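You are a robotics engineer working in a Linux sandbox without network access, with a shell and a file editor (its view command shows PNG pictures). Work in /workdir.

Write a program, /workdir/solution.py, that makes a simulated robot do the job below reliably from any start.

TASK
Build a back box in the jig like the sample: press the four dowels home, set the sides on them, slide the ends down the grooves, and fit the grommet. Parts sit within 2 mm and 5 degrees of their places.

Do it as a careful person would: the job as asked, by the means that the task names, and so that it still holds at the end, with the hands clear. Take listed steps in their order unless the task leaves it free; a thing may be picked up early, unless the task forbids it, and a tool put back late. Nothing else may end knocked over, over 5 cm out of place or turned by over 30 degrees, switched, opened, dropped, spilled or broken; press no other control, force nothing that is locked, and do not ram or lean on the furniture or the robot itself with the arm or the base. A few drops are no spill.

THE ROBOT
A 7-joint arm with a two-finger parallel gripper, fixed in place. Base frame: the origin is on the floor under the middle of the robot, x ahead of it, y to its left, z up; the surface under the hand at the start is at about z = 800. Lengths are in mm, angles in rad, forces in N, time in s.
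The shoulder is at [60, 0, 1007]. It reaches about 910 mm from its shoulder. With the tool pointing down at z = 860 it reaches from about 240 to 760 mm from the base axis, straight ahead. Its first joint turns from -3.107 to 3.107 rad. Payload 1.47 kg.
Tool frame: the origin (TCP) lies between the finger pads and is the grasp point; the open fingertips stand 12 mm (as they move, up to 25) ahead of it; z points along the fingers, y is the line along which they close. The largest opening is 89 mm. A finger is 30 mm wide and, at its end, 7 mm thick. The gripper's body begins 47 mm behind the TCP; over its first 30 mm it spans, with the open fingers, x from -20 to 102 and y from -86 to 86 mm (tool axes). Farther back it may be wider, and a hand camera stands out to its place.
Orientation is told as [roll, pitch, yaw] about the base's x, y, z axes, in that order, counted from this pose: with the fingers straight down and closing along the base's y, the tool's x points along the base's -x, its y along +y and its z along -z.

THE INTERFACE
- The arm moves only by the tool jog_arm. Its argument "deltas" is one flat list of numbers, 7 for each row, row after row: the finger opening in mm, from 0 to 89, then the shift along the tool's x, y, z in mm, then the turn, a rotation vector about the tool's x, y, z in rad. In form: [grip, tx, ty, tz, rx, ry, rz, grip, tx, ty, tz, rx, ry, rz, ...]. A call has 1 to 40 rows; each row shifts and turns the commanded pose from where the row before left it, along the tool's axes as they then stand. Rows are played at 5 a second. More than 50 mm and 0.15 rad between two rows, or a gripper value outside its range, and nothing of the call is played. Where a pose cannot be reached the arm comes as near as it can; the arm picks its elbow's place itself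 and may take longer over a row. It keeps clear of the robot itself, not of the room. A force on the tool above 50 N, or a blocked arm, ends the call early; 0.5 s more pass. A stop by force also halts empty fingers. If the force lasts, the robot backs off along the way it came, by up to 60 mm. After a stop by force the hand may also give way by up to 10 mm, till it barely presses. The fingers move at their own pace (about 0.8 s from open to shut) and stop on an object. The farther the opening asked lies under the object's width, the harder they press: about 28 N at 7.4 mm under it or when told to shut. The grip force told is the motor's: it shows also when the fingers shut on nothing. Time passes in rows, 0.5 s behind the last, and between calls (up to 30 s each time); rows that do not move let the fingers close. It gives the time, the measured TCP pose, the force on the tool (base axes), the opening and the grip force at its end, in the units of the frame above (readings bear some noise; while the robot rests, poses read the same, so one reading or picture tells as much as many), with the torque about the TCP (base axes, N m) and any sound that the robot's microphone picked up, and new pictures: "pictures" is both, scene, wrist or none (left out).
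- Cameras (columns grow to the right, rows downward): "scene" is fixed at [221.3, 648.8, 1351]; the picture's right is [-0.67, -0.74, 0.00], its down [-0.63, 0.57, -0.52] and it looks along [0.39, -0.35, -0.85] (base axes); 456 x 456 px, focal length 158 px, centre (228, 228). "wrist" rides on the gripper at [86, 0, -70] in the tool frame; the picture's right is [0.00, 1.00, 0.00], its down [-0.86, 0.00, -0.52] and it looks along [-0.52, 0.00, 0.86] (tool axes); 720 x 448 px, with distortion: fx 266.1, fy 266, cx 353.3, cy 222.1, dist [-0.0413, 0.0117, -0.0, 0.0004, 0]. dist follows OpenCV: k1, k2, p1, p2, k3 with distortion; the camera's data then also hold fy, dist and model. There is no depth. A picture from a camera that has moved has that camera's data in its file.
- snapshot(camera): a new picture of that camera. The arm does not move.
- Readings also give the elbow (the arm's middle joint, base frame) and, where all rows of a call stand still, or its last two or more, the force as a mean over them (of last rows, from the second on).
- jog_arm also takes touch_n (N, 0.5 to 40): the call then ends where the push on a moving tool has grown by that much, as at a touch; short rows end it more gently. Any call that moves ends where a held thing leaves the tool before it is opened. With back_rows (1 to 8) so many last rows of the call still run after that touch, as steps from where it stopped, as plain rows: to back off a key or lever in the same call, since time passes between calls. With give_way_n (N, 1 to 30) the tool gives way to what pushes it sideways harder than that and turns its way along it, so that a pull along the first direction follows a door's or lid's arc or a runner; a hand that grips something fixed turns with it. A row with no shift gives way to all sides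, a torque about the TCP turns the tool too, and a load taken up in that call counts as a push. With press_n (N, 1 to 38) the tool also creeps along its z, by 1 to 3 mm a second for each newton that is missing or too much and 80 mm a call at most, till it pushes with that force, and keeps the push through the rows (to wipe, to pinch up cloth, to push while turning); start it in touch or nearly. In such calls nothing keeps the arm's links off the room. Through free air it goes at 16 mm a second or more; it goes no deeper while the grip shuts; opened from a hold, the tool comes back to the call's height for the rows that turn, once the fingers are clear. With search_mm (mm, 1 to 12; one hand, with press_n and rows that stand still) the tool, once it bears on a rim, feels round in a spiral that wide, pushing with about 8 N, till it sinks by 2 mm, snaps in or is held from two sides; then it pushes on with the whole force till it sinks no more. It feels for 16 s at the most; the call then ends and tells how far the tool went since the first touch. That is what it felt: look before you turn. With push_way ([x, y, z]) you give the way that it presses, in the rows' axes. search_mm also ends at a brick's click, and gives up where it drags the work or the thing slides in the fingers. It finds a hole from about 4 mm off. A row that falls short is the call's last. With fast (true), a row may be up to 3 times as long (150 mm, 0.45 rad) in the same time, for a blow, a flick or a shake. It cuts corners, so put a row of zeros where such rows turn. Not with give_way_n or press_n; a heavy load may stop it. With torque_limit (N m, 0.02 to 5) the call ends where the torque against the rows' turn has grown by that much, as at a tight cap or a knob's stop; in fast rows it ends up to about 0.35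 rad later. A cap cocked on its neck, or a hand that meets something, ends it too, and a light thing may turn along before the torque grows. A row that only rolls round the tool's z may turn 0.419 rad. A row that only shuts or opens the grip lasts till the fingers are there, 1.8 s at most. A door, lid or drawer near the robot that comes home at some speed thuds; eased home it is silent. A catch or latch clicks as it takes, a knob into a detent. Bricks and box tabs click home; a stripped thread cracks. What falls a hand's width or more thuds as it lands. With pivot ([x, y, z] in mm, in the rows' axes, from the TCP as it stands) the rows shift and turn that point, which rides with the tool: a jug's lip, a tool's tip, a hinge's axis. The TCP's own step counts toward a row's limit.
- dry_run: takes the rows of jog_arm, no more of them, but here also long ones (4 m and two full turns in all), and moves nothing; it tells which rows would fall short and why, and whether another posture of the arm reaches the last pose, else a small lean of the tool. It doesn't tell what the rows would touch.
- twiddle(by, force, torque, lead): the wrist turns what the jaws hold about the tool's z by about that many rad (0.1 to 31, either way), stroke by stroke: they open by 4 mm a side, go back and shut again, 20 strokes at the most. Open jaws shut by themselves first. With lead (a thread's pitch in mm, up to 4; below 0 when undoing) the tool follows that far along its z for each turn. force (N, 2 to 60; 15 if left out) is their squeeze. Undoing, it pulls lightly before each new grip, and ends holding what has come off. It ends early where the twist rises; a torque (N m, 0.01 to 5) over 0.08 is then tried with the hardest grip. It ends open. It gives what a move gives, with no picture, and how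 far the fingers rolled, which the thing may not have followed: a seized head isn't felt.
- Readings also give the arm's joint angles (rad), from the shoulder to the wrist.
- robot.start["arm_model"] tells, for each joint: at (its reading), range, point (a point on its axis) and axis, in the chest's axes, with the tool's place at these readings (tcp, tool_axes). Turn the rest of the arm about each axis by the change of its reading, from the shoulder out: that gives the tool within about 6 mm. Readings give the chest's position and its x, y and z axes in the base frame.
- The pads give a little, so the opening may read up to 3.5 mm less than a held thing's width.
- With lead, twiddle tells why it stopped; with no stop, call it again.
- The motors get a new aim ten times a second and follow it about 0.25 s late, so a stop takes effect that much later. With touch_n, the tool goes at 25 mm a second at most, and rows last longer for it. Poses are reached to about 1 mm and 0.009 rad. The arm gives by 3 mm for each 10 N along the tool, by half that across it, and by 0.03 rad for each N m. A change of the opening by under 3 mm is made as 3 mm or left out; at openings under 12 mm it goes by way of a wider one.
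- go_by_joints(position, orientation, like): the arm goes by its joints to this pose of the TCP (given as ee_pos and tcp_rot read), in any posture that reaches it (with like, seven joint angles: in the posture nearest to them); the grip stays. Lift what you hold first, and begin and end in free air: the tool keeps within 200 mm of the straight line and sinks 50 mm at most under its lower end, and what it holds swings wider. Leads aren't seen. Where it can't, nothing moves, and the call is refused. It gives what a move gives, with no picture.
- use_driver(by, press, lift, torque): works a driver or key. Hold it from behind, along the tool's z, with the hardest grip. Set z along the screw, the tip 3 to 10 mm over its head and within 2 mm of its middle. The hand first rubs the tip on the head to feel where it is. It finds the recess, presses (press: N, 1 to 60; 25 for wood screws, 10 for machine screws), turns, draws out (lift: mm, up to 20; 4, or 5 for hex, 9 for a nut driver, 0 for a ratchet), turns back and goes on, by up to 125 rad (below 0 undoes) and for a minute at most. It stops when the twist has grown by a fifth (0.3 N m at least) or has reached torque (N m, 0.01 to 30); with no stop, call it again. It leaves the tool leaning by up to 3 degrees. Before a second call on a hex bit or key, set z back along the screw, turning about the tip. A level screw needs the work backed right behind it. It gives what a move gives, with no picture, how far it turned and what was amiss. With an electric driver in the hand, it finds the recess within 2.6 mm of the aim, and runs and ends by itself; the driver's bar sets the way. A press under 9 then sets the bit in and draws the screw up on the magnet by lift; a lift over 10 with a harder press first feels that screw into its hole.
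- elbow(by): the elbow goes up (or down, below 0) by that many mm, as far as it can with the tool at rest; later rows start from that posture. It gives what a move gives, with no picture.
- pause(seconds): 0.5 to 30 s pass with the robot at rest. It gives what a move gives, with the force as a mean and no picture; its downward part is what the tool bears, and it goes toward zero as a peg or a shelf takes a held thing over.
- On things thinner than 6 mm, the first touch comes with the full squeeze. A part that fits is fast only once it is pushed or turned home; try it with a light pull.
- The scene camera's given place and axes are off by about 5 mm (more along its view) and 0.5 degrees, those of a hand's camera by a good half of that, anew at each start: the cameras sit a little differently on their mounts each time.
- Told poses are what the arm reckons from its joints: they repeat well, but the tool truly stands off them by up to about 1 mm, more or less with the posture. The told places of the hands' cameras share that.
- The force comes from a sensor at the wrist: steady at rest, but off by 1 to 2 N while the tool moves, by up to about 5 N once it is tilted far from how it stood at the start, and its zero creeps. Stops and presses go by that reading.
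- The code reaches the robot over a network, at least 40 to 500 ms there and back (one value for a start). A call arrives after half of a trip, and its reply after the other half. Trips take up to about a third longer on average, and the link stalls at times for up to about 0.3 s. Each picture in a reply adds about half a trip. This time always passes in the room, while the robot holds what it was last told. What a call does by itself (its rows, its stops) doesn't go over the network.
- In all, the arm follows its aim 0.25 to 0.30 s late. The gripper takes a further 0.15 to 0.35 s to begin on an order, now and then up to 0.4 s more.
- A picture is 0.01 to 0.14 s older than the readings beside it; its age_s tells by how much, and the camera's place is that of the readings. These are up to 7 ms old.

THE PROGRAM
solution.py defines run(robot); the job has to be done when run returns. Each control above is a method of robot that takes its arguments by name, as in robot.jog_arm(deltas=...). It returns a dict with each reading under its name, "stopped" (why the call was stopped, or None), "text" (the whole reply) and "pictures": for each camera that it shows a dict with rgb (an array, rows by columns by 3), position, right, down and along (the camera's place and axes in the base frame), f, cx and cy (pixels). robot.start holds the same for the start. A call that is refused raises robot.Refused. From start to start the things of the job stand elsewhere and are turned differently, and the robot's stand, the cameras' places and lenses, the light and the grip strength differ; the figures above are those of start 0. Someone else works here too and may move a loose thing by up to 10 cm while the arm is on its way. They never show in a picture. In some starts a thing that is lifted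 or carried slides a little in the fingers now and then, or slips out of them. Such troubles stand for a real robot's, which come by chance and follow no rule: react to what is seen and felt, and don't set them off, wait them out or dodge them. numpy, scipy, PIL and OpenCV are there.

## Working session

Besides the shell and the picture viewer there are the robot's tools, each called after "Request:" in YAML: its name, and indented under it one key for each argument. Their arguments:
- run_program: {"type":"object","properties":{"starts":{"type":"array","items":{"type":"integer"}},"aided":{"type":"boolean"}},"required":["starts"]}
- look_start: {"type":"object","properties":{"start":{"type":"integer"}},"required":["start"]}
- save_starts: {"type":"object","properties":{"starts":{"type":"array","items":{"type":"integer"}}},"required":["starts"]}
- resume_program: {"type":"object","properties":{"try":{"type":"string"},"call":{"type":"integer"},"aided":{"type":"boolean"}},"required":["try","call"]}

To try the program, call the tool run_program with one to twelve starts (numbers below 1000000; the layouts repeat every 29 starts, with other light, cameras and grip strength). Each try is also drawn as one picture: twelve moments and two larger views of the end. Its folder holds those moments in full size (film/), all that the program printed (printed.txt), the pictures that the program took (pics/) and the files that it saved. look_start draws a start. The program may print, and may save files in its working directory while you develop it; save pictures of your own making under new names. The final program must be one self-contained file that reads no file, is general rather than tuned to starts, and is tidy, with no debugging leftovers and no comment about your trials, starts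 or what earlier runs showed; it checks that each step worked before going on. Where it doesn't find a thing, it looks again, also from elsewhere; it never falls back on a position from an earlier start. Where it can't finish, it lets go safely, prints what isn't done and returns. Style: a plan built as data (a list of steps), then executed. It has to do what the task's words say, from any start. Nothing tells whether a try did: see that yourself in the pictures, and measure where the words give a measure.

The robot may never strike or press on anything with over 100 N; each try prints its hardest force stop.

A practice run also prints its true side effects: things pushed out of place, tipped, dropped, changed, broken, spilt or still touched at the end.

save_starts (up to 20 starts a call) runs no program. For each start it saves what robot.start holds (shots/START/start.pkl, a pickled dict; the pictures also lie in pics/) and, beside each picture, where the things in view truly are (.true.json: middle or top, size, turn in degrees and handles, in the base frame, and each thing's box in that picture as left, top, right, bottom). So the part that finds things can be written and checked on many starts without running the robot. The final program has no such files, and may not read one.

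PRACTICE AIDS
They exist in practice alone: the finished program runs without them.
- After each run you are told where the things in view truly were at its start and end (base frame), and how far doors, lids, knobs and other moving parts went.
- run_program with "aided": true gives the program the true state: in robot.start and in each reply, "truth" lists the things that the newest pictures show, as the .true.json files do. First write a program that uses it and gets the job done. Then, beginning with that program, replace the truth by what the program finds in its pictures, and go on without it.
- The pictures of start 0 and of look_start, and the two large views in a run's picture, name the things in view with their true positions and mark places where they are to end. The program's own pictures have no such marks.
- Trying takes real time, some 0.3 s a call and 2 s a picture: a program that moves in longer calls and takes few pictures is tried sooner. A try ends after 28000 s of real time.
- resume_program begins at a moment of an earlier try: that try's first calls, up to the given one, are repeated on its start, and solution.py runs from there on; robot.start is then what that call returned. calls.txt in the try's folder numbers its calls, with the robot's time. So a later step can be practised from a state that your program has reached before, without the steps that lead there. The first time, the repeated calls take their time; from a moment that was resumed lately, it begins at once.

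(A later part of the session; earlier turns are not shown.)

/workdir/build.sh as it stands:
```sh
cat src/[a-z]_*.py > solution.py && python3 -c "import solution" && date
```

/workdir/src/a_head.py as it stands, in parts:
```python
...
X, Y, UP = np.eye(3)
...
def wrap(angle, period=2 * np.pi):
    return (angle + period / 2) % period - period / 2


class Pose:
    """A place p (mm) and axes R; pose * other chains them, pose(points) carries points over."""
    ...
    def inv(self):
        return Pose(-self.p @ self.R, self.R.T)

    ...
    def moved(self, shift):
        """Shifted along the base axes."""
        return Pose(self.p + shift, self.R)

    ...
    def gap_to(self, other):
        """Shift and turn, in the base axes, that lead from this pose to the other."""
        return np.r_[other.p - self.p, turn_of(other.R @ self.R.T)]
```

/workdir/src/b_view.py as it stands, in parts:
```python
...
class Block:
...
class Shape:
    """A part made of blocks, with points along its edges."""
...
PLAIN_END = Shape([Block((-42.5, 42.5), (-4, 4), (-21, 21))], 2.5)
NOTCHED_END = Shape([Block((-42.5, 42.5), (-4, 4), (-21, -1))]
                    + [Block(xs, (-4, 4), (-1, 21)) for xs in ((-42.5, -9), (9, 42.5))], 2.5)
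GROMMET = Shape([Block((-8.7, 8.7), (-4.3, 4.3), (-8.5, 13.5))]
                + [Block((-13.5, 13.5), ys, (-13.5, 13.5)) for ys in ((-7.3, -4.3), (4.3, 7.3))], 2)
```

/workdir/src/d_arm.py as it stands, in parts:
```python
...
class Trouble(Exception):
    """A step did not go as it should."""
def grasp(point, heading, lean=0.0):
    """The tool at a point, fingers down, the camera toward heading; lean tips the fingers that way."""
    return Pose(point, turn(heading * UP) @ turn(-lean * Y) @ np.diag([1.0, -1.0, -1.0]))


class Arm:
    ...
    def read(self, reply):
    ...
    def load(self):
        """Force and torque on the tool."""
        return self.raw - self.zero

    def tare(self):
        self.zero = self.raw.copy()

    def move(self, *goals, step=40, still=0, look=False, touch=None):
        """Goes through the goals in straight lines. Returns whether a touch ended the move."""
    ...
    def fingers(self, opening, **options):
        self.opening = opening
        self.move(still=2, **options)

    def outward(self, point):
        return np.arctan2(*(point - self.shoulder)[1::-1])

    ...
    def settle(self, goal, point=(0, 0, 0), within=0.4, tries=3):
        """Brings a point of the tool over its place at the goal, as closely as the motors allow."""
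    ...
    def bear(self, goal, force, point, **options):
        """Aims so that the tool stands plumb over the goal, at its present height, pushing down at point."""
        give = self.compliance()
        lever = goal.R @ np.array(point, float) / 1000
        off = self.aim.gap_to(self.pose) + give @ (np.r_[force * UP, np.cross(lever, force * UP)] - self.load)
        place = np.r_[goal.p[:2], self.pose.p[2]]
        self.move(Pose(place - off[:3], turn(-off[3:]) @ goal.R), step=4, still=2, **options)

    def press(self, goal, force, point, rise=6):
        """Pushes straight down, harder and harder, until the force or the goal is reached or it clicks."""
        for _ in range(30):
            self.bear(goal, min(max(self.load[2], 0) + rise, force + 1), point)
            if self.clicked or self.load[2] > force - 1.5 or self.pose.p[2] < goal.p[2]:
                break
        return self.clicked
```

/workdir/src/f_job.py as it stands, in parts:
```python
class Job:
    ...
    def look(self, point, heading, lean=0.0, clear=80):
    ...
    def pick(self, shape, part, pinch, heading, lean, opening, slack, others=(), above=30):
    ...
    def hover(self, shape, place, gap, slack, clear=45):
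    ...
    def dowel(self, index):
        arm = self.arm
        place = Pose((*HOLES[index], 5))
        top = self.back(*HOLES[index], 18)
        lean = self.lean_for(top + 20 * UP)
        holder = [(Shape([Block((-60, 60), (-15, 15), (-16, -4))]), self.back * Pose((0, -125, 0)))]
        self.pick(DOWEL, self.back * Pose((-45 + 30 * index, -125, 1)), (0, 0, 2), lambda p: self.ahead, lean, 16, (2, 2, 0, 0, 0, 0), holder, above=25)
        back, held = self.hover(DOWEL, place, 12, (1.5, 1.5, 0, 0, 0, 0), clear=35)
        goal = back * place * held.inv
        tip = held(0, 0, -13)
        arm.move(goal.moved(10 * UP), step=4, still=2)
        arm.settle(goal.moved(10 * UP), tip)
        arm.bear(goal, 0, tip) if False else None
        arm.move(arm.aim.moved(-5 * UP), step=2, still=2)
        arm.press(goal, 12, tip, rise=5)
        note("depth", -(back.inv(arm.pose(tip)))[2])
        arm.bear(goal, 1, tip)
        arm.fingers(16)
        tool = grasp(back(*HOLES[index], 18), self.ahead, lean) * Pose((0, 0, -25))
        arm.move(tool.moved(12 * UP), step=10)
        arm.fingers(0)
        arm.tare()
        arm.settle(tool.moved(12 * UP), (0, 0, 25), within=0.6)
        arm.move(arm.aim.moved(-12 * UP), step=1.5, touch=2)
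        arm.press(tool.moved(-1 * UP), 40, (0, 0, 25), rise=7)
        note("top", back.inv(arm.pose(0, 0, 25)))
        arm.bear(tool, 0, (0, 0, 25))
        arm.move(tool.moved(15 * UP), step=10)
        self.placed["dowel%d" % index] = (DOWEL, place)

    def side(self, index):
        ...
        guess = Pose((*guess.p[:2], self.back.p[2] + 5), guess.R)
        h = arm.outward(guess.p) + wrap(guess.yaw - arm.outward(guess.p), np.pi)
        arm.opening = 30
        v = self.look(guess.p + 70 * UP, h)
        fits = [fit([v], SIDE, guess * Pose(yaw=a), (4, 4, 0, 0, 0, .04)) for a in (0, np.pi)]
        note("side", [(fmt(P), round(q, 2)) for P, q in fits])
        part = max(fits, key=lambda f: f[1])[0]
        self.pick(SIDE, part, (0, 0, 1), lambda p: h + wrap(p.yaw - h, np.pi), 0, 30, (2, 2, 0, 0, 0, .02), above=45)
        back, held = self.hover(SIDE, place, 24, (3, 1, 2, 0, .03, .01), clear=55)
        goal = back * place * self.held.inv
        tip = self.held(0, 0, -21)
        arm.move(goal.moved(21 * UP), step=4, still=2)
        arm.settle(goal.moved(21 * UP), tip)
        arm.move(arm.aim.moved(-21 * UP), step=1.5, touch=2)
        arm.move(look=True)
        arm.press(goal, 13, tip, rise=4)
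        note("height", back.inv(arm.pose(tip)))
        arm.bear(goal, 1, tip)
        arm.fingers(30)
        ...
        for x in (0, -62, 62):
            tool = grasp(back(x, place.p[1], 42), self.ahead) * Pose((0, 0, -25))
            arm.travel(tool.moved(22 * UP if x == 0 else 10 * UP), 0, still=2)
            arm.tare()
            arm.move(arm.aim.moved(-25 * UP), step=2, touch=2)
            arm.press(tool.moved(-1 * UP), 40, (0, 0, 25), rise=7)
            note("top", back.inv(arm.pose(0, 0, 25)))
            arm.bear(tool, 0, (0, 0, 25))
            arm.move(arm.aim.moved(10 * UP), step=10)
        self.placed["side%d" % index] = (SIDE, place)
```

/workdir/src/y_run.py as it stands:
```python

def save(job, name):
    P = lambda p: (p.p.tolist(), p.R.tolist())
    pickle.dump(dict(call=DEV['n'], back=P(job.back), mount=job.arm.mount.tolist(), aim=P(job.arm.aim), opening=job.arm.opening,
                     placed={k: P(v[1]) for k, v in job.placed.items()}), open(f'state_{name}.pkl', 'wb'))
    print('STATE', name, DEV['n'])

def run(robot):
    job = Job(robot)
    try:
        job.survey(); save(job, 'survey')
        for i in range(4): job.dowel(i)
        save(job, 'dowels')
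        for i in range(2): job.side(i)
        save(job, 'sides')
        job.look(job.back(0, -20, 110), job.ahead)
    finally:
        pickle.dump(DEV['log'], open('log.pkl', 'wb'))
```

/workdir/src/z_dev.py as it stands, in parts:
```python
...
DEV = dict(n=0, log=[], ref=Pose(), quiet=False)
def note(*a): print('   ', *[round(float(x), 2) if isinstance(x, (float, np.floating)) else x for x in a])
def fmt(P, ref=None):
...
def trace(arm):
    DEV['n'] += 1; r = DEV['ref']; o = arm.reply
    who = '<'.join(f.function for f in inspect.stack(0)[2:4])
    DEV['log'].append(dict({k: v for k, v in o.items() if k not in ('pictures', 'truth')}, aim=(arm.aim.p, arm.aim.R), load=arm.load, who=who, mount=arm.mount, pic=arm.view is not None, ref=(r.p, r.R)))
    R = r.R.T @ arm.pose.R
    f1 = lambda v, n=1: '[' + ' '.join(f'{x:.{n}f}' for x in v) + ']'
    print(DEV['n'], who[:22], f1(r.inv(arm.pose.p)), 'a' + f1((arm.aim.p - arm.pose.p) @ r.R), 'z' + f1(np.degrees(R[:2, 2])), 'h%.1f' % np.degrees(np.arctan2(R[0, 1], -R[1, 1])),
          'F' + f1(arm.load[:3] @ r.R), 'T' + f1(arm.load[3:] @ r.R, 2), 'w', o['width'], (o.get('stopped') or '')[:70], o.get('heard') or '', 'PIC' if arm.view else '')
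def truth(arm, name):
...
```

```bash
cd /workdir; cut -c1-170 runs/009_start1/printed.txt | head -48; echo; cut -c1-170 runs/009_start0/printed.txt | sed -n 8,38p; ls -l --time-style=full-iso runs/009_start*/printed.txt runs/009_start*/pics/000_wrist.png
```

```text
1 travel<survey [387.0 309.0 1150.3] a[-0.0 0.1 -0.3] z[14.1 13.6] h43.5 F[-0.2 0.1 0.6] T[-0.03 0.00 -0.01] w 88.8   PIC
2 travel<look [10.0 -35.2 109.8] a[0.0 0.2 0.2] z[0.2 0.1] h89.9 F[0.1 0.1 -0.2] T[0.02 0.03 0.00] w 88.8   PIC
3 travel<look [0.2 -24.7 70.6] a[-0.2 -0.3 -0.6] z[-0.1 -0.0] h-179.9 F[0.1 -0.1 0.3] T[0.02 0.02 0.00] w 88.8   PIC
4 travel<look [0.1 -25.1 70.3] a[-0.1 0.1 -0.3] z[-0.2 -0.1] h-0.0 F[0.2 0.0 0.2] T[-0.00 0.04 0.00] w 88.8   PIC
5 travel<look [-9.9 -35.3 60.9] a[-0.1 0.3 -0.9] z[0.2 -0.1] h89.8 F[0.1 -0.0 0.1] T[0.00 0.01 0.00] w 88.8   PIC
6 survey<run [0.4 -20.1 36.7] a[-0.4 0.1 -0.7] z[-0.1 -0.1] h90.2 F[0.3 0.2 -0.4] T[0.01 0.02 0.00] w 0.0   
7 survey<run [0.1 -19.8 24.1] a[-0.1 -0.2 0.0] z[-0.1 -0.1] h90.2 F[-0.2 -0.1 0.8] T[-0.04 -0.00 0.00] w 0.0 stopped in row 11: the force on the tool changed by as much a
    calib [380.2  481.67  -0.68  -0.08  -1.73   2.87   0.    -0.01   0.01] 4 rms 0.43
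    back [-0.01  0.01  0.  ] rpy [0.   0.   0.01] 0.76
    back [0.01 0.07 0.  ] rpy [0.   0.   0.02] 0.8
    back [ 0.01 -0.05  0.  ] rpy [ 0.    0.   -0.02] 0.76
    back [-0.05  0.    0.  ] rpy [0.   0.   0.03] 0.78
8 travel<look [-119.3 -100.5 220.7] a[-0.7 0.5 -0.7] z[-0.1 16.8] h90.1 F[-0.8 -0.5 1.1] T[-0.04 -0.10 -0.03] w 88.8   PIC
9 travel<look [-260.3 -99.8 220.0] a[0.3 -0.2 0.0] z[-0.1 16.8] h90.1 F[-0.5 -0.2 1.1] T[-0.02 -0.03 -0.01] w 88.8   PIC
10 travel<look [160.4 -59.4 219.7] a[-0.4 -0.6 0.3] z[-0.1 16.8] h90.1 F[-0.2 -0.2 0.8] T[0.00 -0.06 -0.02] w 88.8   PIC
STATE survey 10
11 travel<pick [-44.5 -125.1 52.8] a[-0.5 0.1 0.2] z[0.2 -0.1] h89.9 F[-0.2 -0.2 0.1] T[0.04 0.00 0.00] w 16.4   PIC
    part [ -44.39 -125.18    1.  ] rpy [0. 0. 0.] 0.65
12 pick<dowel [-44.2 -125.2 28.0] a[-0.2 -0.0 0.0] z[0.2 -0.1] h89.9 F[0.1 -0.1 0.5] T[-0.03 0.00 0.00] w 16.4   
13 fingers<pick [-44.4 -125.1 28.1] a[-0.0 -0.0 -0.1] z[0.2 -0.1] h89.9 F[-0.1 -0.1 0.7] T[-0.03 0.01 0.00] w 6.0   
14 hover<dowel [-44.6 -125.5 40.6] a[0.2 0.4 -0.6] z[0.2 -0.1] h89.9 F[0.2 -0.2 0.4] T[-0.02 0.01 0.00] w 6.0   
15 travel<hover [-61.6 43.9 43.8] a[-0.3 0.2 0.2] z[0.2 -0.1] h89.9 F[0.1 0.0 0.2] T[-0.04 -0.01 -0.01] w 6.0   PIC
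    in hand [0.35 0.2  0.  ] rpy [0. 0. 0.] 0.81
    back [ 0.12 -0.39  0.  ] rpy [0.   0.   0.05] 0.69
16 dowel<run [-62.7 43.3 42.1] a[0.6 0.0 -0.1] z[0.2 -0.1] h89.9 F[0.0 -0.1 0.2] T[0.02 0.00 0.01] w 6.0   
17 settle<dowel [-61.2 43.0 42.1] a[-0.3 0.5 -0.1] z[0.2 -0.1] h89.9 F[-0.0 -0.2 0.3] T[0.04 0.02 0.01] w 6.0   
18 settle<dowel [-62.7 43.3 42.2] a[0.3 0.5 -0.2] z[0.2 -0.1] h89.9 F[0.0 -0.2 0.3] T[0.02 0.01 0.01] w 6.0   
19 settle<dowel [-61.6 43.9 42.0] a[-0.2 0.0 0.0] z[0.2 -0.1] h89.9 F[0.0 -0.1 0.3] T[0.01 0.02 0.01] w 6.0   
20 dowel<run [-62.2 44.1 39.4] a[0.4 -0.3 -2.4] z[0.2 0.1] h89.9 F[-0.3 -0.1 3.9] T[0.05 0.03 0.01] w 6.0   
21 bear<press [-62.3 43.6 38.3] a[0.7 -1.7 -5.5] z[-0.1 -0.1] h89.9 F[-0.1 0.2 6.9] T[0.08 0.03 0.01] w 6.0   
22 bear<press [-62.5 43.2 37.6] a[1.4 -2.7 -8.8] z[0.1 -0.1] h90.0 F[-1.2 1.5 10.3] T[0.10 0.07 0.01] w 6.0   
23 bear<press [-62.5 43.2 37.4] a[1.2 -2.7 -10.3] z[0.1 -0.1] h90.0 F[-1.0 0.1 12.9] T[0.05 0.05 0.01] w 6.0   
    depth 2.6
24 bear<dowel [-62.5 43.4 38.1] a[-0.0 0.3 -0.9] z[0.2 0.1] h90.0 F[0.0 -0.4 2.8] T[0.00 0.00 0.01] w 6.0   
25 fingers<dowel [-62.5 42.7 37.1] a[-0.0 1.0 0.1] z[0.2 0.1] h90.0 F[0.1 -0.2 0.8] T[0.02 0.03 0.01] w 16.0   
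26 dowel<run [-62.4 42.2 54.4] a[0.5 1.4 0.6] z[0.2 0.0] h90.0 F[0.1 -0.5 -0.1] T[0.05 0.02 0.00] w 16.0   
27 fingers<dowel [-61.8 42.7 54.9] a[-0.1 0.9 0.1] z[0.0 0.0] h90.0 F[0.2 -0.2 0.2] T[0.04 0.03 0.01] w 0.0   
28 settle<dowel [-62.4 43.8 54.8] a[0.4 0.6 0.2] z[0.0 0.0] h90.0 F[0.1 0.0 -0.0] T[-0.02 0.01 0.00] w 0.0   
29 dowel<run [-62.5 43.9 50.3] a[0.4 0.6 0.0] z[0.0 0.0] h90.0 F[0.0 0.1 0.7] T[-0.03 0.00 0.00] w 0.0 stopped in row 6: the force on the tool changed by as much as was a
30 bear<press [-61.5 43.1 49.2] a[0.5 -0.6 -4.8] z[0.1 -0.1] h90.0 F[0.2 0.1 5.4] T[-0.03 0.02 0.00] w 0.0   
31 bear<press [-61.4 43.6 48.3] a[0.6 -2.4 -9.9] z[-0.2 -0.0] h90.0 F[0.4 -0.0 11.4] T[-0.03 0.00 0.00] w 0.0   
32 bear<press [-60.8 43.6 47.1] a[0.2 -4.1 -14.6] z[-0.1 -0.4] h89.9 F[0.7 -0.3 16.7] T[-0.03 0.03 0.00] w 0.0   
33 bear<press [-61.6 43.4 45.9] a[0.8 -5.8 -19.5] z[0.1 0.2] h90.0 F[0.5 -0.6 22.6] T[-0.01 0.00 0.00] w 0.0   
34 bear<press [-63.0 43.0 42.6] a[2.7 -7.2 -22.3] z[0.2 -0.2] h90.0 F[-1.6 2.1 25.0] T[0.04 -0.02 0.00] w 0.0  snap 
    top [-62.96  43.35  17.6 ]
35 bear<dowel [-62.5 42.9 43.1] a[0.5 0.4 -1.0] z[-0.1 -0.3] h90.1 F[-0.5 0.8 2.3] T[0.01 0.01 0.00] w 0.0   
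36 dowel<run [-62.2 42.5 58.2] a[0.2 1.1 -0.2] z[-0.2 -0.1] h90.0 F[-0.1 0.1 0.2] T[-0.02 -0.02 0.00] w 0.0   
37 travel<pick [-15.8 -125.7 53.7] a[0.8 0.7 -0.7] z[-0.2 -0.1] h90.1 F[-0.0 0.3 -0.1] T[-0.03 0.00 0.00] w 16.0   PIC

    calib [407.16 484.06  -0.73  -0.47  -1.27  -1.93  -0.    -0.    -0.01] 4 rms 0.47
    back [0.05 0.16 0.  ] rpy [0. 0. 0.] 0.73
    back [ 0.09 -0.07  0.  ] rpy [0.   0.   0.04] 0.71
    back [-0.03 -0.13  0.  ] rpy [ 0.    0.   -0.02] 0.72
    back [-0.05  0.06  0.  ] rpy [0.   0.   0.01] 0.76
8 travel<look [-119.4 -100.2 220.2] a[-0.6 0.2 -0.2] z[0.0 16.9] h90.0 F[-0.2 -0.5 0.3] T[0.05 -0.01 0.01] w 88.9   PIC
9 travel<look [-259.8 -100.3 220.0] a[-0.2 0.3 0.0] z[0.0 16.9] h90.0 F[-0.5 -0.1 0.0] T[0.03 -0.02 0.00] w 88.9   PIC
10 travel<look [160.2 -59.4 220.1] a[-0.2 -0.6 -0.1] z[0.1 16.9] h89.9 F[0.1 -0.2 0.1] T[0.02 -0.02 0.01] w 88.9   PIC
STATE survey 10
11 travel<pick [-44.9 -125.4 52.8] a[-0.1 0.4 0.2] z[0.1 -0.0] h89.9 F[0.0 0.2 -0.2] T[-0.03 0.02 0.01] w 16.4   PIC
    part [ -45.7  -124.53    1.  ] rpy [0. 0. 0.] 0.96
12 pick<dowel [-45.1 -125.0 27.7] a[-0.6 0.5 0.3] z[0.1 -0.0] h89.9 F[-0.1 -0.5 0.4] T[0.08 -0.03 -0.01] w 16.4   
13 settle<pick [-46.0 -124.1 27.5] a[-0.4 0.0 0.5] z[0.1 -0.0] h89.9 F[0.0 -0.3 0.5] T[0.08 -0.01 -0.01] w 16.4   
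14 settle<pick [-46.0 -124.1 27.6] a[-0.2 -0.4 0.4] z[0.1 -0.0] h89.9 F[0.1 -0.4 0.5] T[0.07 -0.02 -0.01] w 16.4   
15 settle<pick [-46.0 -124.9 28.1] a[0.1 -0.1 -0.1] z[0.1 -0.0] h89.9 F[0.2 -0.5 0.4] T[0.07 0.02 0.00] w 16.4   
16 fingers<pick [-45.8 -125.0 28.0] a[-0.1 0.0 0.0] z[0.2 -0.0] h89.9 F[0.6 -0.6 0.4] T[0.09 0.01 -0.01] w 6.0   
17 hover<dowel [-45.8 -125.3 39.8] a[-0.1 0.3 0.2] z[0.1 -0.0] h89.9 F[-0.1 -0.7 0.1] T[0.11 0.00 -0.01] w 6.0   
18 travel<hover [-62.4 43.3 43.8] a[0.1 0.3 0.3] z[0.1 -0.0] h89.9 F[0.0 -0.3 0.1] T[0.07 -0.02 -0.02] w 6.0   PIC
    in hand [-1.06 -0.71  0.  ] rpy [0. 0. 0.] 0.62
    back [0.27 0.59 0.  ] rpy [0.   0.   0.04] 0.8
19 dowel<run [-60.5 44.5 41.7] a[-0.5 0.4 0.4] z[0.1 -0.0] h89.9 F[-0.1 -0.2 0.4] T[0.01 -0.01 0.02] w 6.0   
20 settle<dowel [-61.0 45.8 41.9] a[-0.5 -0.5 0.2] z[0.1 -0.0] h89.9 F[-0.1 0.1 0.5] T[-0.03 0.00 0.01] w 6.0   
21 settle<dowel [-61.3 44.3 42.0] a[-0.2 0.1 0.1] z[0.1 -0.0] h89.9 F[0.1 -0.3 0.4] T[0.02 0.03 0.02] w 6.0   
22 settle<dowel [-61.3 44.3 42.0] a[0.1 0.7 0.1] z[0.1 -0.0] h89.9 F[0.1 -0.2 0.4] T[0.02 0.01 0.02] w 6.0   
23 dowel<run [-61.1 45.3 39.1] a[-0.1 -0.4 -2.0] z[0.1 0.1] h89.9 F[-0.0 -0.7 3.3] T[-0.03 -0.01 0.03] w 6.0   
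24 bear<press [-61.4 44.5 37.8] a[0.6 -1.5 -5.2] z[-0.0 -0.1] h89.9 F[-0.7 -1.2 7.9] T[0.00 0.03 0.01] w 6.0   
25 bear<press [-61.7 44.7 36.8] a[1.2 -3.0 -8.8] z[0.3 -0.2] h89.9 F[-0.5 0.3 10.7] T[0.04 0.03 0.01] w 6.0   
    depth 3.3
26 bear<dowel [-60.8 44.3 37.6] a[-0.1 0.1 -1.0] z[0.0 0.1] h90.0 F[-0.4 -1.1 3.3] T[-0.02 0.02 0.00] w 6.0   
27 fingers<dowel [-60.9 44.4 35.6] a[-0.1 0.0 1.0] z[0.0 0.1] h90.0 F[0.0 -0.6 1.2] T[0.03 0.01 0.02] w 16.1   
28 dowel<run [-60.8 44.3 54.4] a[-0.9 0.2 0.6] z[0.0 0.1] h90.0 F[0.0 -0.1 0.1] T[0.01 0.01 0.01] w 16.1   
-rw-r--r-- 1 agent agent 468598 1970-01-01 00:00:00.000000000 +0000 runs/009_start0/pics/000_wrist.png
-rw-r--r-- 1 agent agent   5942 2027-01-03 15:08:19.853251657 +0000 runs/009_start0/printed.txt
-rw-r--r-- 1 agent agent 420177 1970-01-01 00:00:00.000000000 +0000 runs/009_start1/pics/000_wrist.png
-rw-r--r-- 1 agent agent  10008 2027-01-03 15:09:47.092444244 +0000 runs/009_start1/printed.txt
```

```bash
cd /workdir && python3 - <<'E'
s=open('src/d_arm.py').read()
s=s.replace("""            self.bear(goal, min(max(self.load[2], 0) + rise, force + 1), point)
            if self.clicked""","""            try:
                self.bear(goal, min(max(self.load[2], 0) + rise, force + 1), point)
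            except Trouble:
                break
            if self.clicked""")
open('src/d_arm.py','w').write(s)
s=open('src/f_job.py').read()
s=s.replace("arm.press(tool.moved(-1 * UP), 40, (0, 0, 25), rise=7)","arm.press(tool.moved(-1 * UP), 40, (0, 0, 25), rise=6)")
s=s.replace("""        goal = back * place * self.held.inv
        tip = self.held(0, 0, -21)""","""        goal = back * place * held.inv
        tip = held(0, 0, -21)""")
s=s.replace("(3, 1, 2, 0, .03, .01), clear=55)","(2, 1.5, 0, 0, 0, .01), clear=55)")
s=s.replace("""            arm.move(arm.aim.moved(10 * UP), step=10)
""","""            arm.move(arm.aim.moved(10 * UP), step=10)
            if x == 0 and back.inv(arm.pose(0, 0, 25))[2] < 52.8: break
""")
s+='''
    def slide_in(self, goal, tip, start, name):
        arm = self.arm
        arm.move(goal.moved(start * UP), step=4, still=2)
        for dx, dy in ((0, 0), (.6, 0), (-.6, 0), (0, .7), (0, -.7), (1.2, 0), (-1.2, 0)):
            g = goal.moved(self.back.R @ (dx, dy, 0))
            arm.settle(g.moved(start * UP), tip, within=0.3)
            note("offset", self.back.R.T @ (arm.pose(tip) - goal(tip)), "yaw", np.degrees(goal.gap_to(arm.pose)[5]))
            arm.move(arm.aim.moved(-7 * UP), step=2, still=2)
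            if arm.pose.p[2] < goal.p[2] + start - 5.5: break
        else:
            raise Trouble("no way in")
        arm.move(arm.aim.moved((goal.p[2] - arm.aim.p[2] - 2) * UP), step=3, touch=4)
        arm.press(goal.moved(-UP), 13, tip, rise=5)
        note("height", arm.pose.p[2] - goal.p[2])
        arm.bear(goal, 1, tip)
        arm.fingers(26)
        arm.move(arm.aim.moved(42 * UP), step=10, look=True)

    def top(self, x, y, z, force):
        arm = self.arm
        arm.fingers(0)
        tool = grasp(self.back(x, y, z), self.ahead) * Pose((0, 0, -25))
        arm.tare()
        arm.settle(tool.moved((arm.aim.p[2] - tool.p[2]) * UP), (0, 0, 25), within=1)
        arm.move(arm.aim.moved(-35 * UP), step=2, touch=2)
        arm.press(tool.moved(-1 * UP), force, (0, 0, 25), rise=6)
        note("top", self.back.inv(arm.pose(0, 0, 25)))
        arm.bear(tool, 0, (0, 0, 25))
        arm.move(arm.aim.moved(15 * UP), step=10)

    def end(self, index):
        arm = self.arm
        shape = (PLAIN_END, NOTCHED_END)[index]
        place = Pose(((-88, 88)[index], 0, 21), yaw=np.pi / 2)
        rack = [(Shape([Block((160, 250), (-70, 40), (-16, -8))]), self.back)]
        self.pick(shape, self.back * Pose((181 + 48 * index, -15, 9), yaw=np.pi / 2), (0, 0, -7), lambda p: p.yaw, 0, 24, (2, 2, 0, 0, 0, .02), rack, above=45)
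        back, held = self.hover(shape, place, 47, (2, 1.5, 0, 0, 0, .015), clear=56)
        self.slide_in(back * place * held.inv, held(0, 0, -21), 44.5, "end")
        self.top(place.p[0], 25 * index, 42, 30)
        self.placed["end%d" % index] = (shape, place)

    def grommet(self):
        arm = self.arm
        place = Pose((88, 0, 28.5), yaw=np.pi / 2)
        guess = self.known["cable grommet"][0]
        guess = Pose((*guess.p[:2], self.back.p[2] - 3), yaw=guess.yaw + np.pi / 2)
        h = arm.outward(guess.p) + wrap(guess.yaw - arm.outward(guess.p), np.pi)
        guess = Pose(guess.p, yaw=h)
        self.pick(GROMMET, guess, (0, 0, -2), lambda p: p.yaw, 0, 30, (3, 3, 0, 0, 0, .08), above=30)
        back, held = self.hover(GROMMET, place, 34, (2, 1.5, 0, 0, 0, .02), clear=45)
        self.slide_in(back * place * held.inv, held(0, 0, -13.5), 29.5, "grommet")
        self.top(88, 0, 42, 40)
'''
open('src/f_job.py','w').write(s)
s=open('src/y_run.py').read()
s=s.replace("""        job.look(job.back(0, -20, 110), job.ahead)""","""        for i in range(2): job.end(i)
        save(job, 'ends')
        job.grommet()
        job.look(job.back(0, -20, 110), job.ahead)""")
s=s.replace("    finally:","""    except Trouble as t:
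        print('TROUBLE', t)
        job.arm.opening = 60
        job.look(job.arm.pose.p + 40 * UP, job.ahead)
        job.look(job.back(0, -60, 140), job.ahead)
    finally:""")
s=s.replace("        pickle.dump(DEV['log'], open('log.pkl', 'wb'))","        pickle.dump(DEV['log'], open('log.pkl', 'wb'))")
open('src/y_run.py','w').write(s)
s=open('src/z_dev.py').read()
s=s.replace("def note(*a): print('   ', *[round(float(x), 2) if isinstance(x, (float, np.floating)) else x for x in a])",
"LOG = []\ndef say(*a):\n    LOG.append(' '.join(map(str, a))); open('trace.txt', 'a').write(LOG[-1] + '\\n')\ndef note(*a): say('   ', *[round(float(x), 2) if isinstance(x, (float, np.floating)) else x for x in a])")
s=s.replace("    print(DEV['n'], who[:22]","    say(DEV['n'], who[:22]")
s=s.replace("(o.get('stopped') or '')[:70]","(o.get('stopped') or '').replace('stopped in row', 'STOP').replace('the force on the tool', 'F')[:44]")
open('src/z_dev.py','w').write(s)
E
sh build.sh
```

```text
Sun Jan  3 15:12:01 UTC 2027
```

Request:
run_program:
  starts: [0,1,10,11,18,20]
  aided: true

```text
start 0: the program ran to its end; ended at 526 s after 272 calls; force stops 1, the hardest at 55 N; side effects: none; picture: runs/010_start0/film.png
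truly, at the start (base frame, mm): grooved side middle [260.0, 555.0, 821.0], turned -114.0 degrees; grooved side middle [180.0, 648.0, 821.0], turned -160.0 degrees; plain end middle [531.0, 351.0, 825.0], turned -42.0 degrees; notched end middle [567.0, 319.0, 825.0], turned -42.0 degrees; cable grommet middle [555.0, 432.0, 813.0], turned 159.0 degrees; wooden dowel middle [290.0, 422.0, 817.0], turned -42.0 degrees; wooden dowel middle [312.0, 401.0, 817.0], turned -42.0 degrees; wooden dowel middle [335.0, 381.0, 817.0], turned -42.0 degrees; wooden dowel middle [357.0, 361.0, 817.0], turned -42.0 degrees; plywood back middle [408.0, 484.0, 811.0], turned -42.0 degrees
truly, at the end (base frame, mm): grooved side middle [438.0, 516.0, 837.0], turned 138.0 degrees; grooved side middle [348.0, 422.0, 806.0], turned -41.0 degrees; plain end middle [342.0, 542.0, 837.0], turned -42.0 degrees; notched end middle [474.0, 421.0, 837.0], turned -38.0 degrees; cable grommet middle [594.0, 437.0, 807.0], turned -10.0 degrees; wooden dowel middle [338.0, 501.0, 819.0], turned -34.0 degrees; wooden dowel middle [445.0, 356.0, 803.0], turned -155.0 degrees; plywood back middle [408.0, 484.0, 811.0], turned -42.0 degrees; four-switch carton middle [445.0, 670.0, 815.0], turned 102.0 degrees; three-socket carton middle [537.0, 682.0, 829.0], turned -80.0 degrees; two-socket carton middle [433.0, 727.0, 815.0], turned 101.0 degrees; sample box middle [689.0, 458.0, 826.0], turned -42.0 degrees; two-socket carton middle [422.0, 785.0, 815.0], turned -78.0 degrees; three-socket carton middle [523.0, 779.0, 835.0], turned -78.0 degrees; two-socket carton middle [304.0, 794.0, 815.0], turned -78.0 degrees; four-switch carton middle [410.0, 843.0, 815.0], turned 101.0 degrees
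truly, parts that move: shipping carton lid turns from 0 (shut) to 170 (open) degrees: -0 at the start, -0 to -0 on the way, -0 at the end
STATE survey 10
STATE dowels 111
STATE sides 168
STATE ends 237

start 1: the program ran to its end; ended at 480 s after 272 calls; force stops 0; side effects: bb grommet is still touched; picture: runs/010_start1/film.png
truly, at the start (base frame, mm): grooved side middle [244.0, 558.0, 821.0], turned 37.0 degrees; grooved side middle [119.0, 595.0, 821.0], turned 32.0 degrees; plain end middle [513.0, 358.0, 825.0], turned -38.0 degrees; notched end middle [550.0, 328.0, 825.0], turned -38.0 degrees; cable grommet middle [420.0, 339.0, 813.0], turned -171.0 degrees; wooden dowel middle [267.0, 412.0, 817.0], turned -38.0 degrees; wooden dowel middle [291.0, 393.0, 817.0], turned -38.0 degrees; wooden dowel middle [314.0, 375.0, 817.0], turned -38.0 degrees; wooden dowel middle [338.0, 356.0, 817.0], turned -38.0 degrees; plywood back middle [380.0, 482.0, 811.0], turned -38.0 degrees; sample box middle [662.0, 476.0, 826.0], turned -38.0 degrees; four-switch carton middle [405.0, 670.0, 815.0], turned 106.0 degrees; three-socket carton middle [495.0, 689.0, 829.0], turned -76.0 degrees
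truly, at the end (base frame, mm): grooved side middle [407.0, 516.0, 837.0], turned 142.0 degrees; grooved side middle [353.0, 447.0, 837.0], turned -39.0 degrees; plain end middle [311.0, 537.0, 837.0], turned -38.0 degrees; notched end middle [449.0, 426.0, 837.0], turned -39.0 degrees; cable grommet middle [367.0, 467.0, 886.0], turned 142.0 degrees; plywood back middle [380.0, 482.0, 811.0], turned -38.0 degrees; four-switch carton middle [405.0, 670.0, 815.0], turned 106.0 degrees; three-socket carton middle [495.0, 689.0, 829.0], turned -76.0 degrees; two-socket carton middle [389.0, 727.0, 815.0], turned 105.0 degrees; sample box middle [662.0, 476.0, 826.0], turned -38.0 degrees; two-socket carton middle [373.0, 784.0, 815.0], turned -74.0 degrees; three-socket carton middle [475.0, 784.0, 835.0], turned -74.0 degrees; two-socket carton middle [256.0, 784.0, 815.0], turned -74.0 degrees; four-switch carton middle [358.0, 841.0, 815.0], turned 105.0 degrees; three-socket carton middle [455.0, 855.0, 835.0], turned -75.0 degrees; four-switch carton middle [240.0, 841.0, 815.0], turned 106.0 degrees
truly, parts that move: shipping carton lid turns from 0 (shut) to 170 (open) degrees: -0 at the start, -0 to -0 on the way, -0 at the end
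STATE survey 10
STATE dowels 117
STATE sides 179
STATE ends 241

start 10: the program ran to its end; ended at 412 s after 250 calls; force stops 0; side effects: none; picture: runs/010_start10/film.png
truly, at the start (base frame, mm): grooved side middle [163.0, 604.0, 821.0], turned 69.0 degrees; grooved side middle [100.0, 697.0, 821.0], turned 29.0 degrees; plain end middle [491.0, 386.0, 825.0], turned -38.0 degrees; notched end middle [528.0, 357.0, 825.0], turned -38.0 degrees; cable grommet middle [448.0, 295.0, 813.0], turned 62.0 degrees; wooden dowel middle [245.0, 439.0, 817.0], turned -38.0 degrees; wooden dowel middle [269.0, 421.0, 817.0], turned -38.0 degrees; wooden dowel middle [292.0, 402.0, 817.0], turned -38.0 degrees; wooden dowel middle [316.0, 384.0, 817.0], turned -38.0 degrees; plywood back middle [358.0, 510.0, 811.0], turned -38.0 degrees
truly, at the end (base frame, mm): grooved side middle [384.0, 545.0, 837.0], turned 142.0 degrees; grooved side middle [330.0, 475.0, 837.0], turned -38.0 degrees; plain end middle [288.0, 564.0, 837.0], turned -38.0 degrees; notched end middle [429.0, 459.0, 861.0], turned -38.0 degrees; cable grommet middle [448.0, 295.0, 813.0], turned 62.0 degrees; plywood back middle [357.0, 510.0, 811.0], turned -38.0 degrees; four-switch carton middle [382.0, 698.0, 815.0], turned 106.0 degrees; three-socket carton middle [472.0, 717.0, 829.0], turned -76.0 degrees; two-socket carton middle [365.0, 755.0, 815.0], turned 105.0 degrees; sample box middle [640.0, 505.0, 826.0], turned -38.0 degrees; two-socket carton middle [350.0, 812.0, 815.0], turned -74.0 degrees; two-socket carton middle [232.0, 811.0, 815.0], turned -74.0 degrees; three-socket carton middle [451.0, 812.0, 835.0], turned -74.0 degrees; four-switch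 carton middle [334.0, 868.0, 815.0], turned 105.0 degrees; four-switch carton middle [216.0, 868.0, 815.0], turned 106.0 degrees
truly, parts that move: shipping carton lid turns from 0 (shut) to 170 (open) degrees: -0 at the start, -0 to -0 on the way, -0 at the end
STATE survey 10
STATE dowels 116
STATE sides 181
TROUBLE no way in

start 11: the program crashed; ended at 4 s after 2 calls; force stops 0; side effects: none; picture: runs/010_start11/film.png
truly, at the start (base frame, mm): grooved side middle [323.0, 554.0, 821.0], turned 58.0 degrees; grooved side middle [197.0, 651.0, 821.0], turned 83.0 degrees; plain end middle [598.0, 310.0, 825.0], turned -44.0 degrees; notched end middle [633.0, 276.0, 825.0], turned -44.0 degrees; cable grommet middle [679.0, 208.0, 813.0], turned 158.0 degrees; wooden dowel middle [359.0, 386.0, 817.0], turned -44.0 degrees; wooden dowel middle [380.0, 365.0, 817.0], turned -44.0 degrees; wooden dowel middle [402.0, 345.0, 817.0], turned -44.0 degrees; wooden dowel middle [424.0, 324.0, 817.0], turned -44.0 degrees
truly, at the end (base frame, mm): grooved side middle [323.0, 554.0, 821.0], turned 58.0 degrees; grooved side middle [197.0, 651.0, 821.0], turned 83.0 degrees; plain end middle [598.0, 310.0, 825.0], turned -44.0 degrees; notched end middle [633.0, 276.0, 825.0], turned -44.0 degrees; cable grommet middle [679.0, 208.0, 813.0], turned 158.0 degrees; wooden dowel middle [380.0, 365.0, 817.0], turned -44.0 degrees; wooden dowel middle [402.0, 345.0, 817.0], turned -44.0 degrees; wooden dowel middle [424.0, 324.0, 817.0], turned -44.0 degrees
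Traceback (most recent call last):
  File "solution.py", line 711, in run
    job.survey(); save(job, 'survey')
    ~~~~~~~~~~^^
  File "solution.py", line 522, in survey
    b = (truth(arm, "plywood back") or self.known["plywood back"])[0]
        ~~~~~~~~~~~~~~~~~~~~~~~~~~~~~~~~~~~~~~~~~~~~~~~~~~~~~~~~~~^^^
IndexError: list index out of range

start 18: the program ran to its end; ended at 209 s after 129 calls; force stops 0; side effects: none; picture: runs/010_start18/film.png
truly, at the start (base frame, mm): grooved side middle [388.0, 452.0, 821.0], turned 47.0 degrees; grooved side middle [308.0, 621.0, 821.0], turned 152.0 degrees; plain end middle [626.0, 221.0, 825.0], turned -52.0 degrees; notched end middle [656.0, 183.0, 825.0], turned -52.0 degrees; cable grommet middle [532.0, 212.0, 813.0], turned -146.0 degrees; wooden dowel middle [400.0, 329.0, 817.0], turned -52.0 degrees; wooden dowel middle [418.0, 306.0, 817.0], turned -52.0 degrees; wooden dowel middle [437.0, 282.0, 817.0], turned -52.0 degrees; wooden dowel middle [456.0, 259.0, 817.0], turned -52.0 degrees; plywood back middle [526.0, 372.0, 811.0], turned -52.0 degrees
truly, at the end (base frame, mm): grooved side middle [389.0, 453.0, 821.0], turned 48.0 degrees; grooved side middle [308.0, 621.0, 821.0], turned 152.0 degrees; plain end middle [626.0, 221.0, 825.0], turned -52.0 degrees; notched end middle [656.0, 183.0, 825.0], turned -52.0 degrees; cable grommet middle [532.0, 212.0, 813.0], turned -146.0 degrees; wooden dowel middle [521.0, 448.0, 821.0], turned -51.0 degrees; wooden dowel middle [590.0, 345.0, 819.0], turned -51.0 degrees; wooden dowel middle [452.0, 393.0, 821.0], turned -49.0 degrees; wooden dowel middle [529.0, 296.0, 820.0], turned -52.0 degrees; plywood back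 middle [525.0, 372.0, 811.0], turned -52.0 degrees; four-switch carton middle [593.0, 549.0, 815.0], turned 93.0 degrees; three-socket carton middle [685.0, 547.0, 829.0], turned -90.0 degrees; two-socket carton middle [590.0, 608.0, 815.0], turned 92.0 degrees; sample box middle [799.0, 301.0, 826.0], turned -52.0 degrees; two-socket carton middle [588.0, 667.0, 815.0], turned -87.0 degrees; two-socket carton middle [473.0, 694.0, 815.0], turned -87.0 degrees
STATE survey 10
STATE dowels 118
TROUBLE stopped in row 4: the held thing left the tool; the commanded pose is now the measured one

start 20: the program ran to its end; ended at 356 s after 216 calls; force stops 0; side effects: none; picture: runs/010_start20/film.png
truly, at the start (base frame, mm): grooved side middle [221.0, 618.0, 821.0], turned 105.0 degrees; grooved side middle [329.0, 406.0, 821.0], turned 128.0 degrees; plain end middle [519.0, 294.0, 825.0], turned -48.0 degrees; notched end middle [551.0, 258.0, 825.0], turned -48.0 degrees; cable grommet middle [573.0, 391.0, 813.0], turned 70.0 degrees; wooden dowel middle [287.0, 390.0, 817.0], turned -48.0 degrees; wooden dowel middle [307.0, 368.0, 817.0], turned -48.0 degrees; wooden dowel middle [327.0, 346.0, 817.0], turned -48.0 degrees; wooden dowel middle [347.0, 323.0, 817.0], turned -48.0 degrees; plywood back middle [410.0, 440.0, 811.0], turned -48.0 degrees
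truly, at the end (base frame, mm): grooved side middle [443.0, 469.0, 837.0], turned 131.0 degrees; grooved side middle [377.0, 410.0, 837.0], turned -48.0 degrees; plain end middle [315.0, 529.0, 814.0], turned -48.0 degrees; notched end middle [551.0, 258.0, 825.0], turned -48.0 degrees; cable grommet middle [573.0, 391.0, 813.0], turned 70.0 degrees; plywood back middle [410.0, 440.0, 811.0], turned -48.0 degrees; four-switch carton middle [467.0, 620.0, 815.0], turned 96.0 degrees; three-socket carton middle [560.0, 623.0, 829.0], turned -86.0 degrees; two-socket carton middle [461.0, 679.0, 815.0], turned 95.0 degrees; sample box middle [687.0, 384.0, 826.0], turned -48.0 degrees; two-socket carton middle [456.0, 738.0, 815.0], turned -84.0 degrees; two-socket carton middle [340.0, 759.0, 815.0], turned -84.0 degrees; three-socket carton middle [556.0, 721.0, 835.0], turned -84.0 degrees; four-switch carton middle [451.0, 797.0, 815.0], turned 95.0 degrees; four-switch carton middle [335.0, 818.0, 815.0], turned 96.0 degrees
truly, parts that move: shipping carton lid turns from 0 (shut) to 170 (open) degrees: -0 at the start, -0 to -0 on the way, -0 at the end
STATE survey 10
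STATE dowels 109
STATE sides 178
TROUBLE no way in
```

```bash
cd /workdir; for s in 0 1 10 18 20; do echo "== $s"; awk '/^    (in hand|back|depth|top|height)/{ if ($1=="in") printf "\n  H%s %s %s q%s", $3,$4,$5,$NF; else if ($1=="depth"||$1=="top"||$1=="height") printf " | %s", $0 } /snap|click|thud|passed|left the|blocked/{printf " <%s %s>", $1, $NF}' runs/010_start$s/trace.txt | tr -s ' '; echo; done
```

```text
== 0

 H[-0.79 -0.25 0. q0.79 | depth 3.0 <30 snap> | top [-62.84 43.59 17.7 ]
 H[-0.65 0.68 0. q0.65 | depth 2.6 <58 snap> | top [62.53 43.74 16.9 ]
 H[-0.88 1.66 0. q0.83 | depth 0.2 | top [-62.44 -44.19 25. ]
 H[-0.87 0.31 0. q0.77 | depth 3.3 | top [ 61.86 -45.53 13.5 ]
 H[ 0.05 -0.3 q0.91 | height [ 0.11 43.74 0. ] | top [-0.26 43.52 41.7 ]
 H[-0.3 -0.67 0. q0.7 | height [ 0.24 -44.33 8.3 ] | top [ -0.06 -46.07 35.3 ]
 H[-0.3 0.49 0. q0.84 | height -0.2 | top [-88.54 0.15 41.5 ]
 H[-0.47 1.08 0. q0.93 | height -0.3 | top [87.92 24.93 41.6 ]
 H[-1.6 -1.9 0. q0.5 | height 16.1 | top [87.93 -0.63 41.6 ]
== 1

 H[ 0.64 -0.7 q0.77 | depth 2.8 <33 snap> | top [-62.39 43.13 17.7 ]
 H[0.38 0.75 0. q0.81 | depth 1.9 | top [62.59 44.64 20.3 ]
 H[ 0.81 -0.26 q0.73 | depth 3.0 <86 snap> | top [-61.61 -45.13 17.2 ]
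 H[ 1.1 -0.01 q0.92 | depth 3.0 <115 snap> | top [ 62.44 -44.71 17.4 ]
 H[ 0.03 -0.53 q0.88 | height [-0.05 44.47 1.9 ] | top [ 0.71 44.31 41.6 ]
 H[ 0.33 -0.41 q0.92 | height [ -0.15 -44.18 -0.2 ] | top [ -0.25 -43.89 41.8 ]
 H[-0.86 -0.15 0. q0.89 | height 3.3 | top [-88.07 0.16 41.4 ]
 H[-0.38 0.12 0. q0.89 | height 0.0 | top [87.69 24.99 41.7 ]
 H[-1.26 -0.27 0. q0.72 | height 20.8 | top [87.47 0.11 59.5 ]
== 10

 H[0.08 0.11 0. q0.64 | depth 2.5 <34 snap> | top [-62.43 43.04 17.3 ]
 H[ 0.81 -0.18 q0.84 | depth 4.2 <60 snap> | top [62.55 43.62 17.2 ]
 H[-0.82 -0.09 -0. q0.67 | depth 1.8 | top [-60.32 -43.34 21.2 ] <90 PIC>
 H[ 1.27 -0.48 q0.88 | depth 4.6 <114 snap> | top [ 62.3 -45.09 17.7 ]
 H[-0.11 0.25 0. q0.79 | height [ 0.26 44.07 0. ] | top [-0.23 45.12 41.9 ]
 H[0.15 0.04 0. q0.85 | height [ 0.55 -44.33 0.1 ] | top [ 0.26 -43.39 41.7 ]
 H[-0.42 -0.25 0. q0.92 | height -0.2 | top [-87.87 0.02 41.7 ]
 H[-0.23 -0.47 0. q0.86
== 18

 H[0.57 0.39 0. q0.72 | depth 3.8 <35 snap> | top [-62.13 43.51 17.6 ]
 H[ 0.49 -0.1 q0.62 | depth 3.5 | top [61.28 42.48 12.8 ]
 H[-0.11 0.91 0. q0.71 | depth 1.6 <89 snap> | top [-63.06 -43.82 16.8 ]
 H[0.2 0.44 0. q0.84 | depth 4.7 <116 snap> | top [ 61.79 -44.87 16.2 ] <127 PIC>
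== 20

 H[-0.29 -0.25 0. q0.85 | depth 4.1 <30 snap> | top [-62.3 43.88 17.4 ]
 H[-0.29 0.49 0. q0.77 | depth 2.9 <54 snap> | top [61.48 43.94 17.4 ]
 H[-0.6 0.14 0. q0.81 | depth 4.4 <80 snap> | top [-61.66 -44.57 17.3 ]
 H[-0.94 -0.4 0. q0.77 | depth 3.0 <107 snap> | top [ 61.89 -44.13 17.2 ]
 H[0.05 0.4 0. q0.84 | height [ 0.15 43.25 -0.2 ] | top [ 0.18 44.58 41.8 ]
 H[0.17 0.57 0. q0.86 | height [ 0.29 -44.45 0.1 ] | top [ 0.08 -43.6 41.5 ]
 H[-0.47 -0.05 0. q0.87
```

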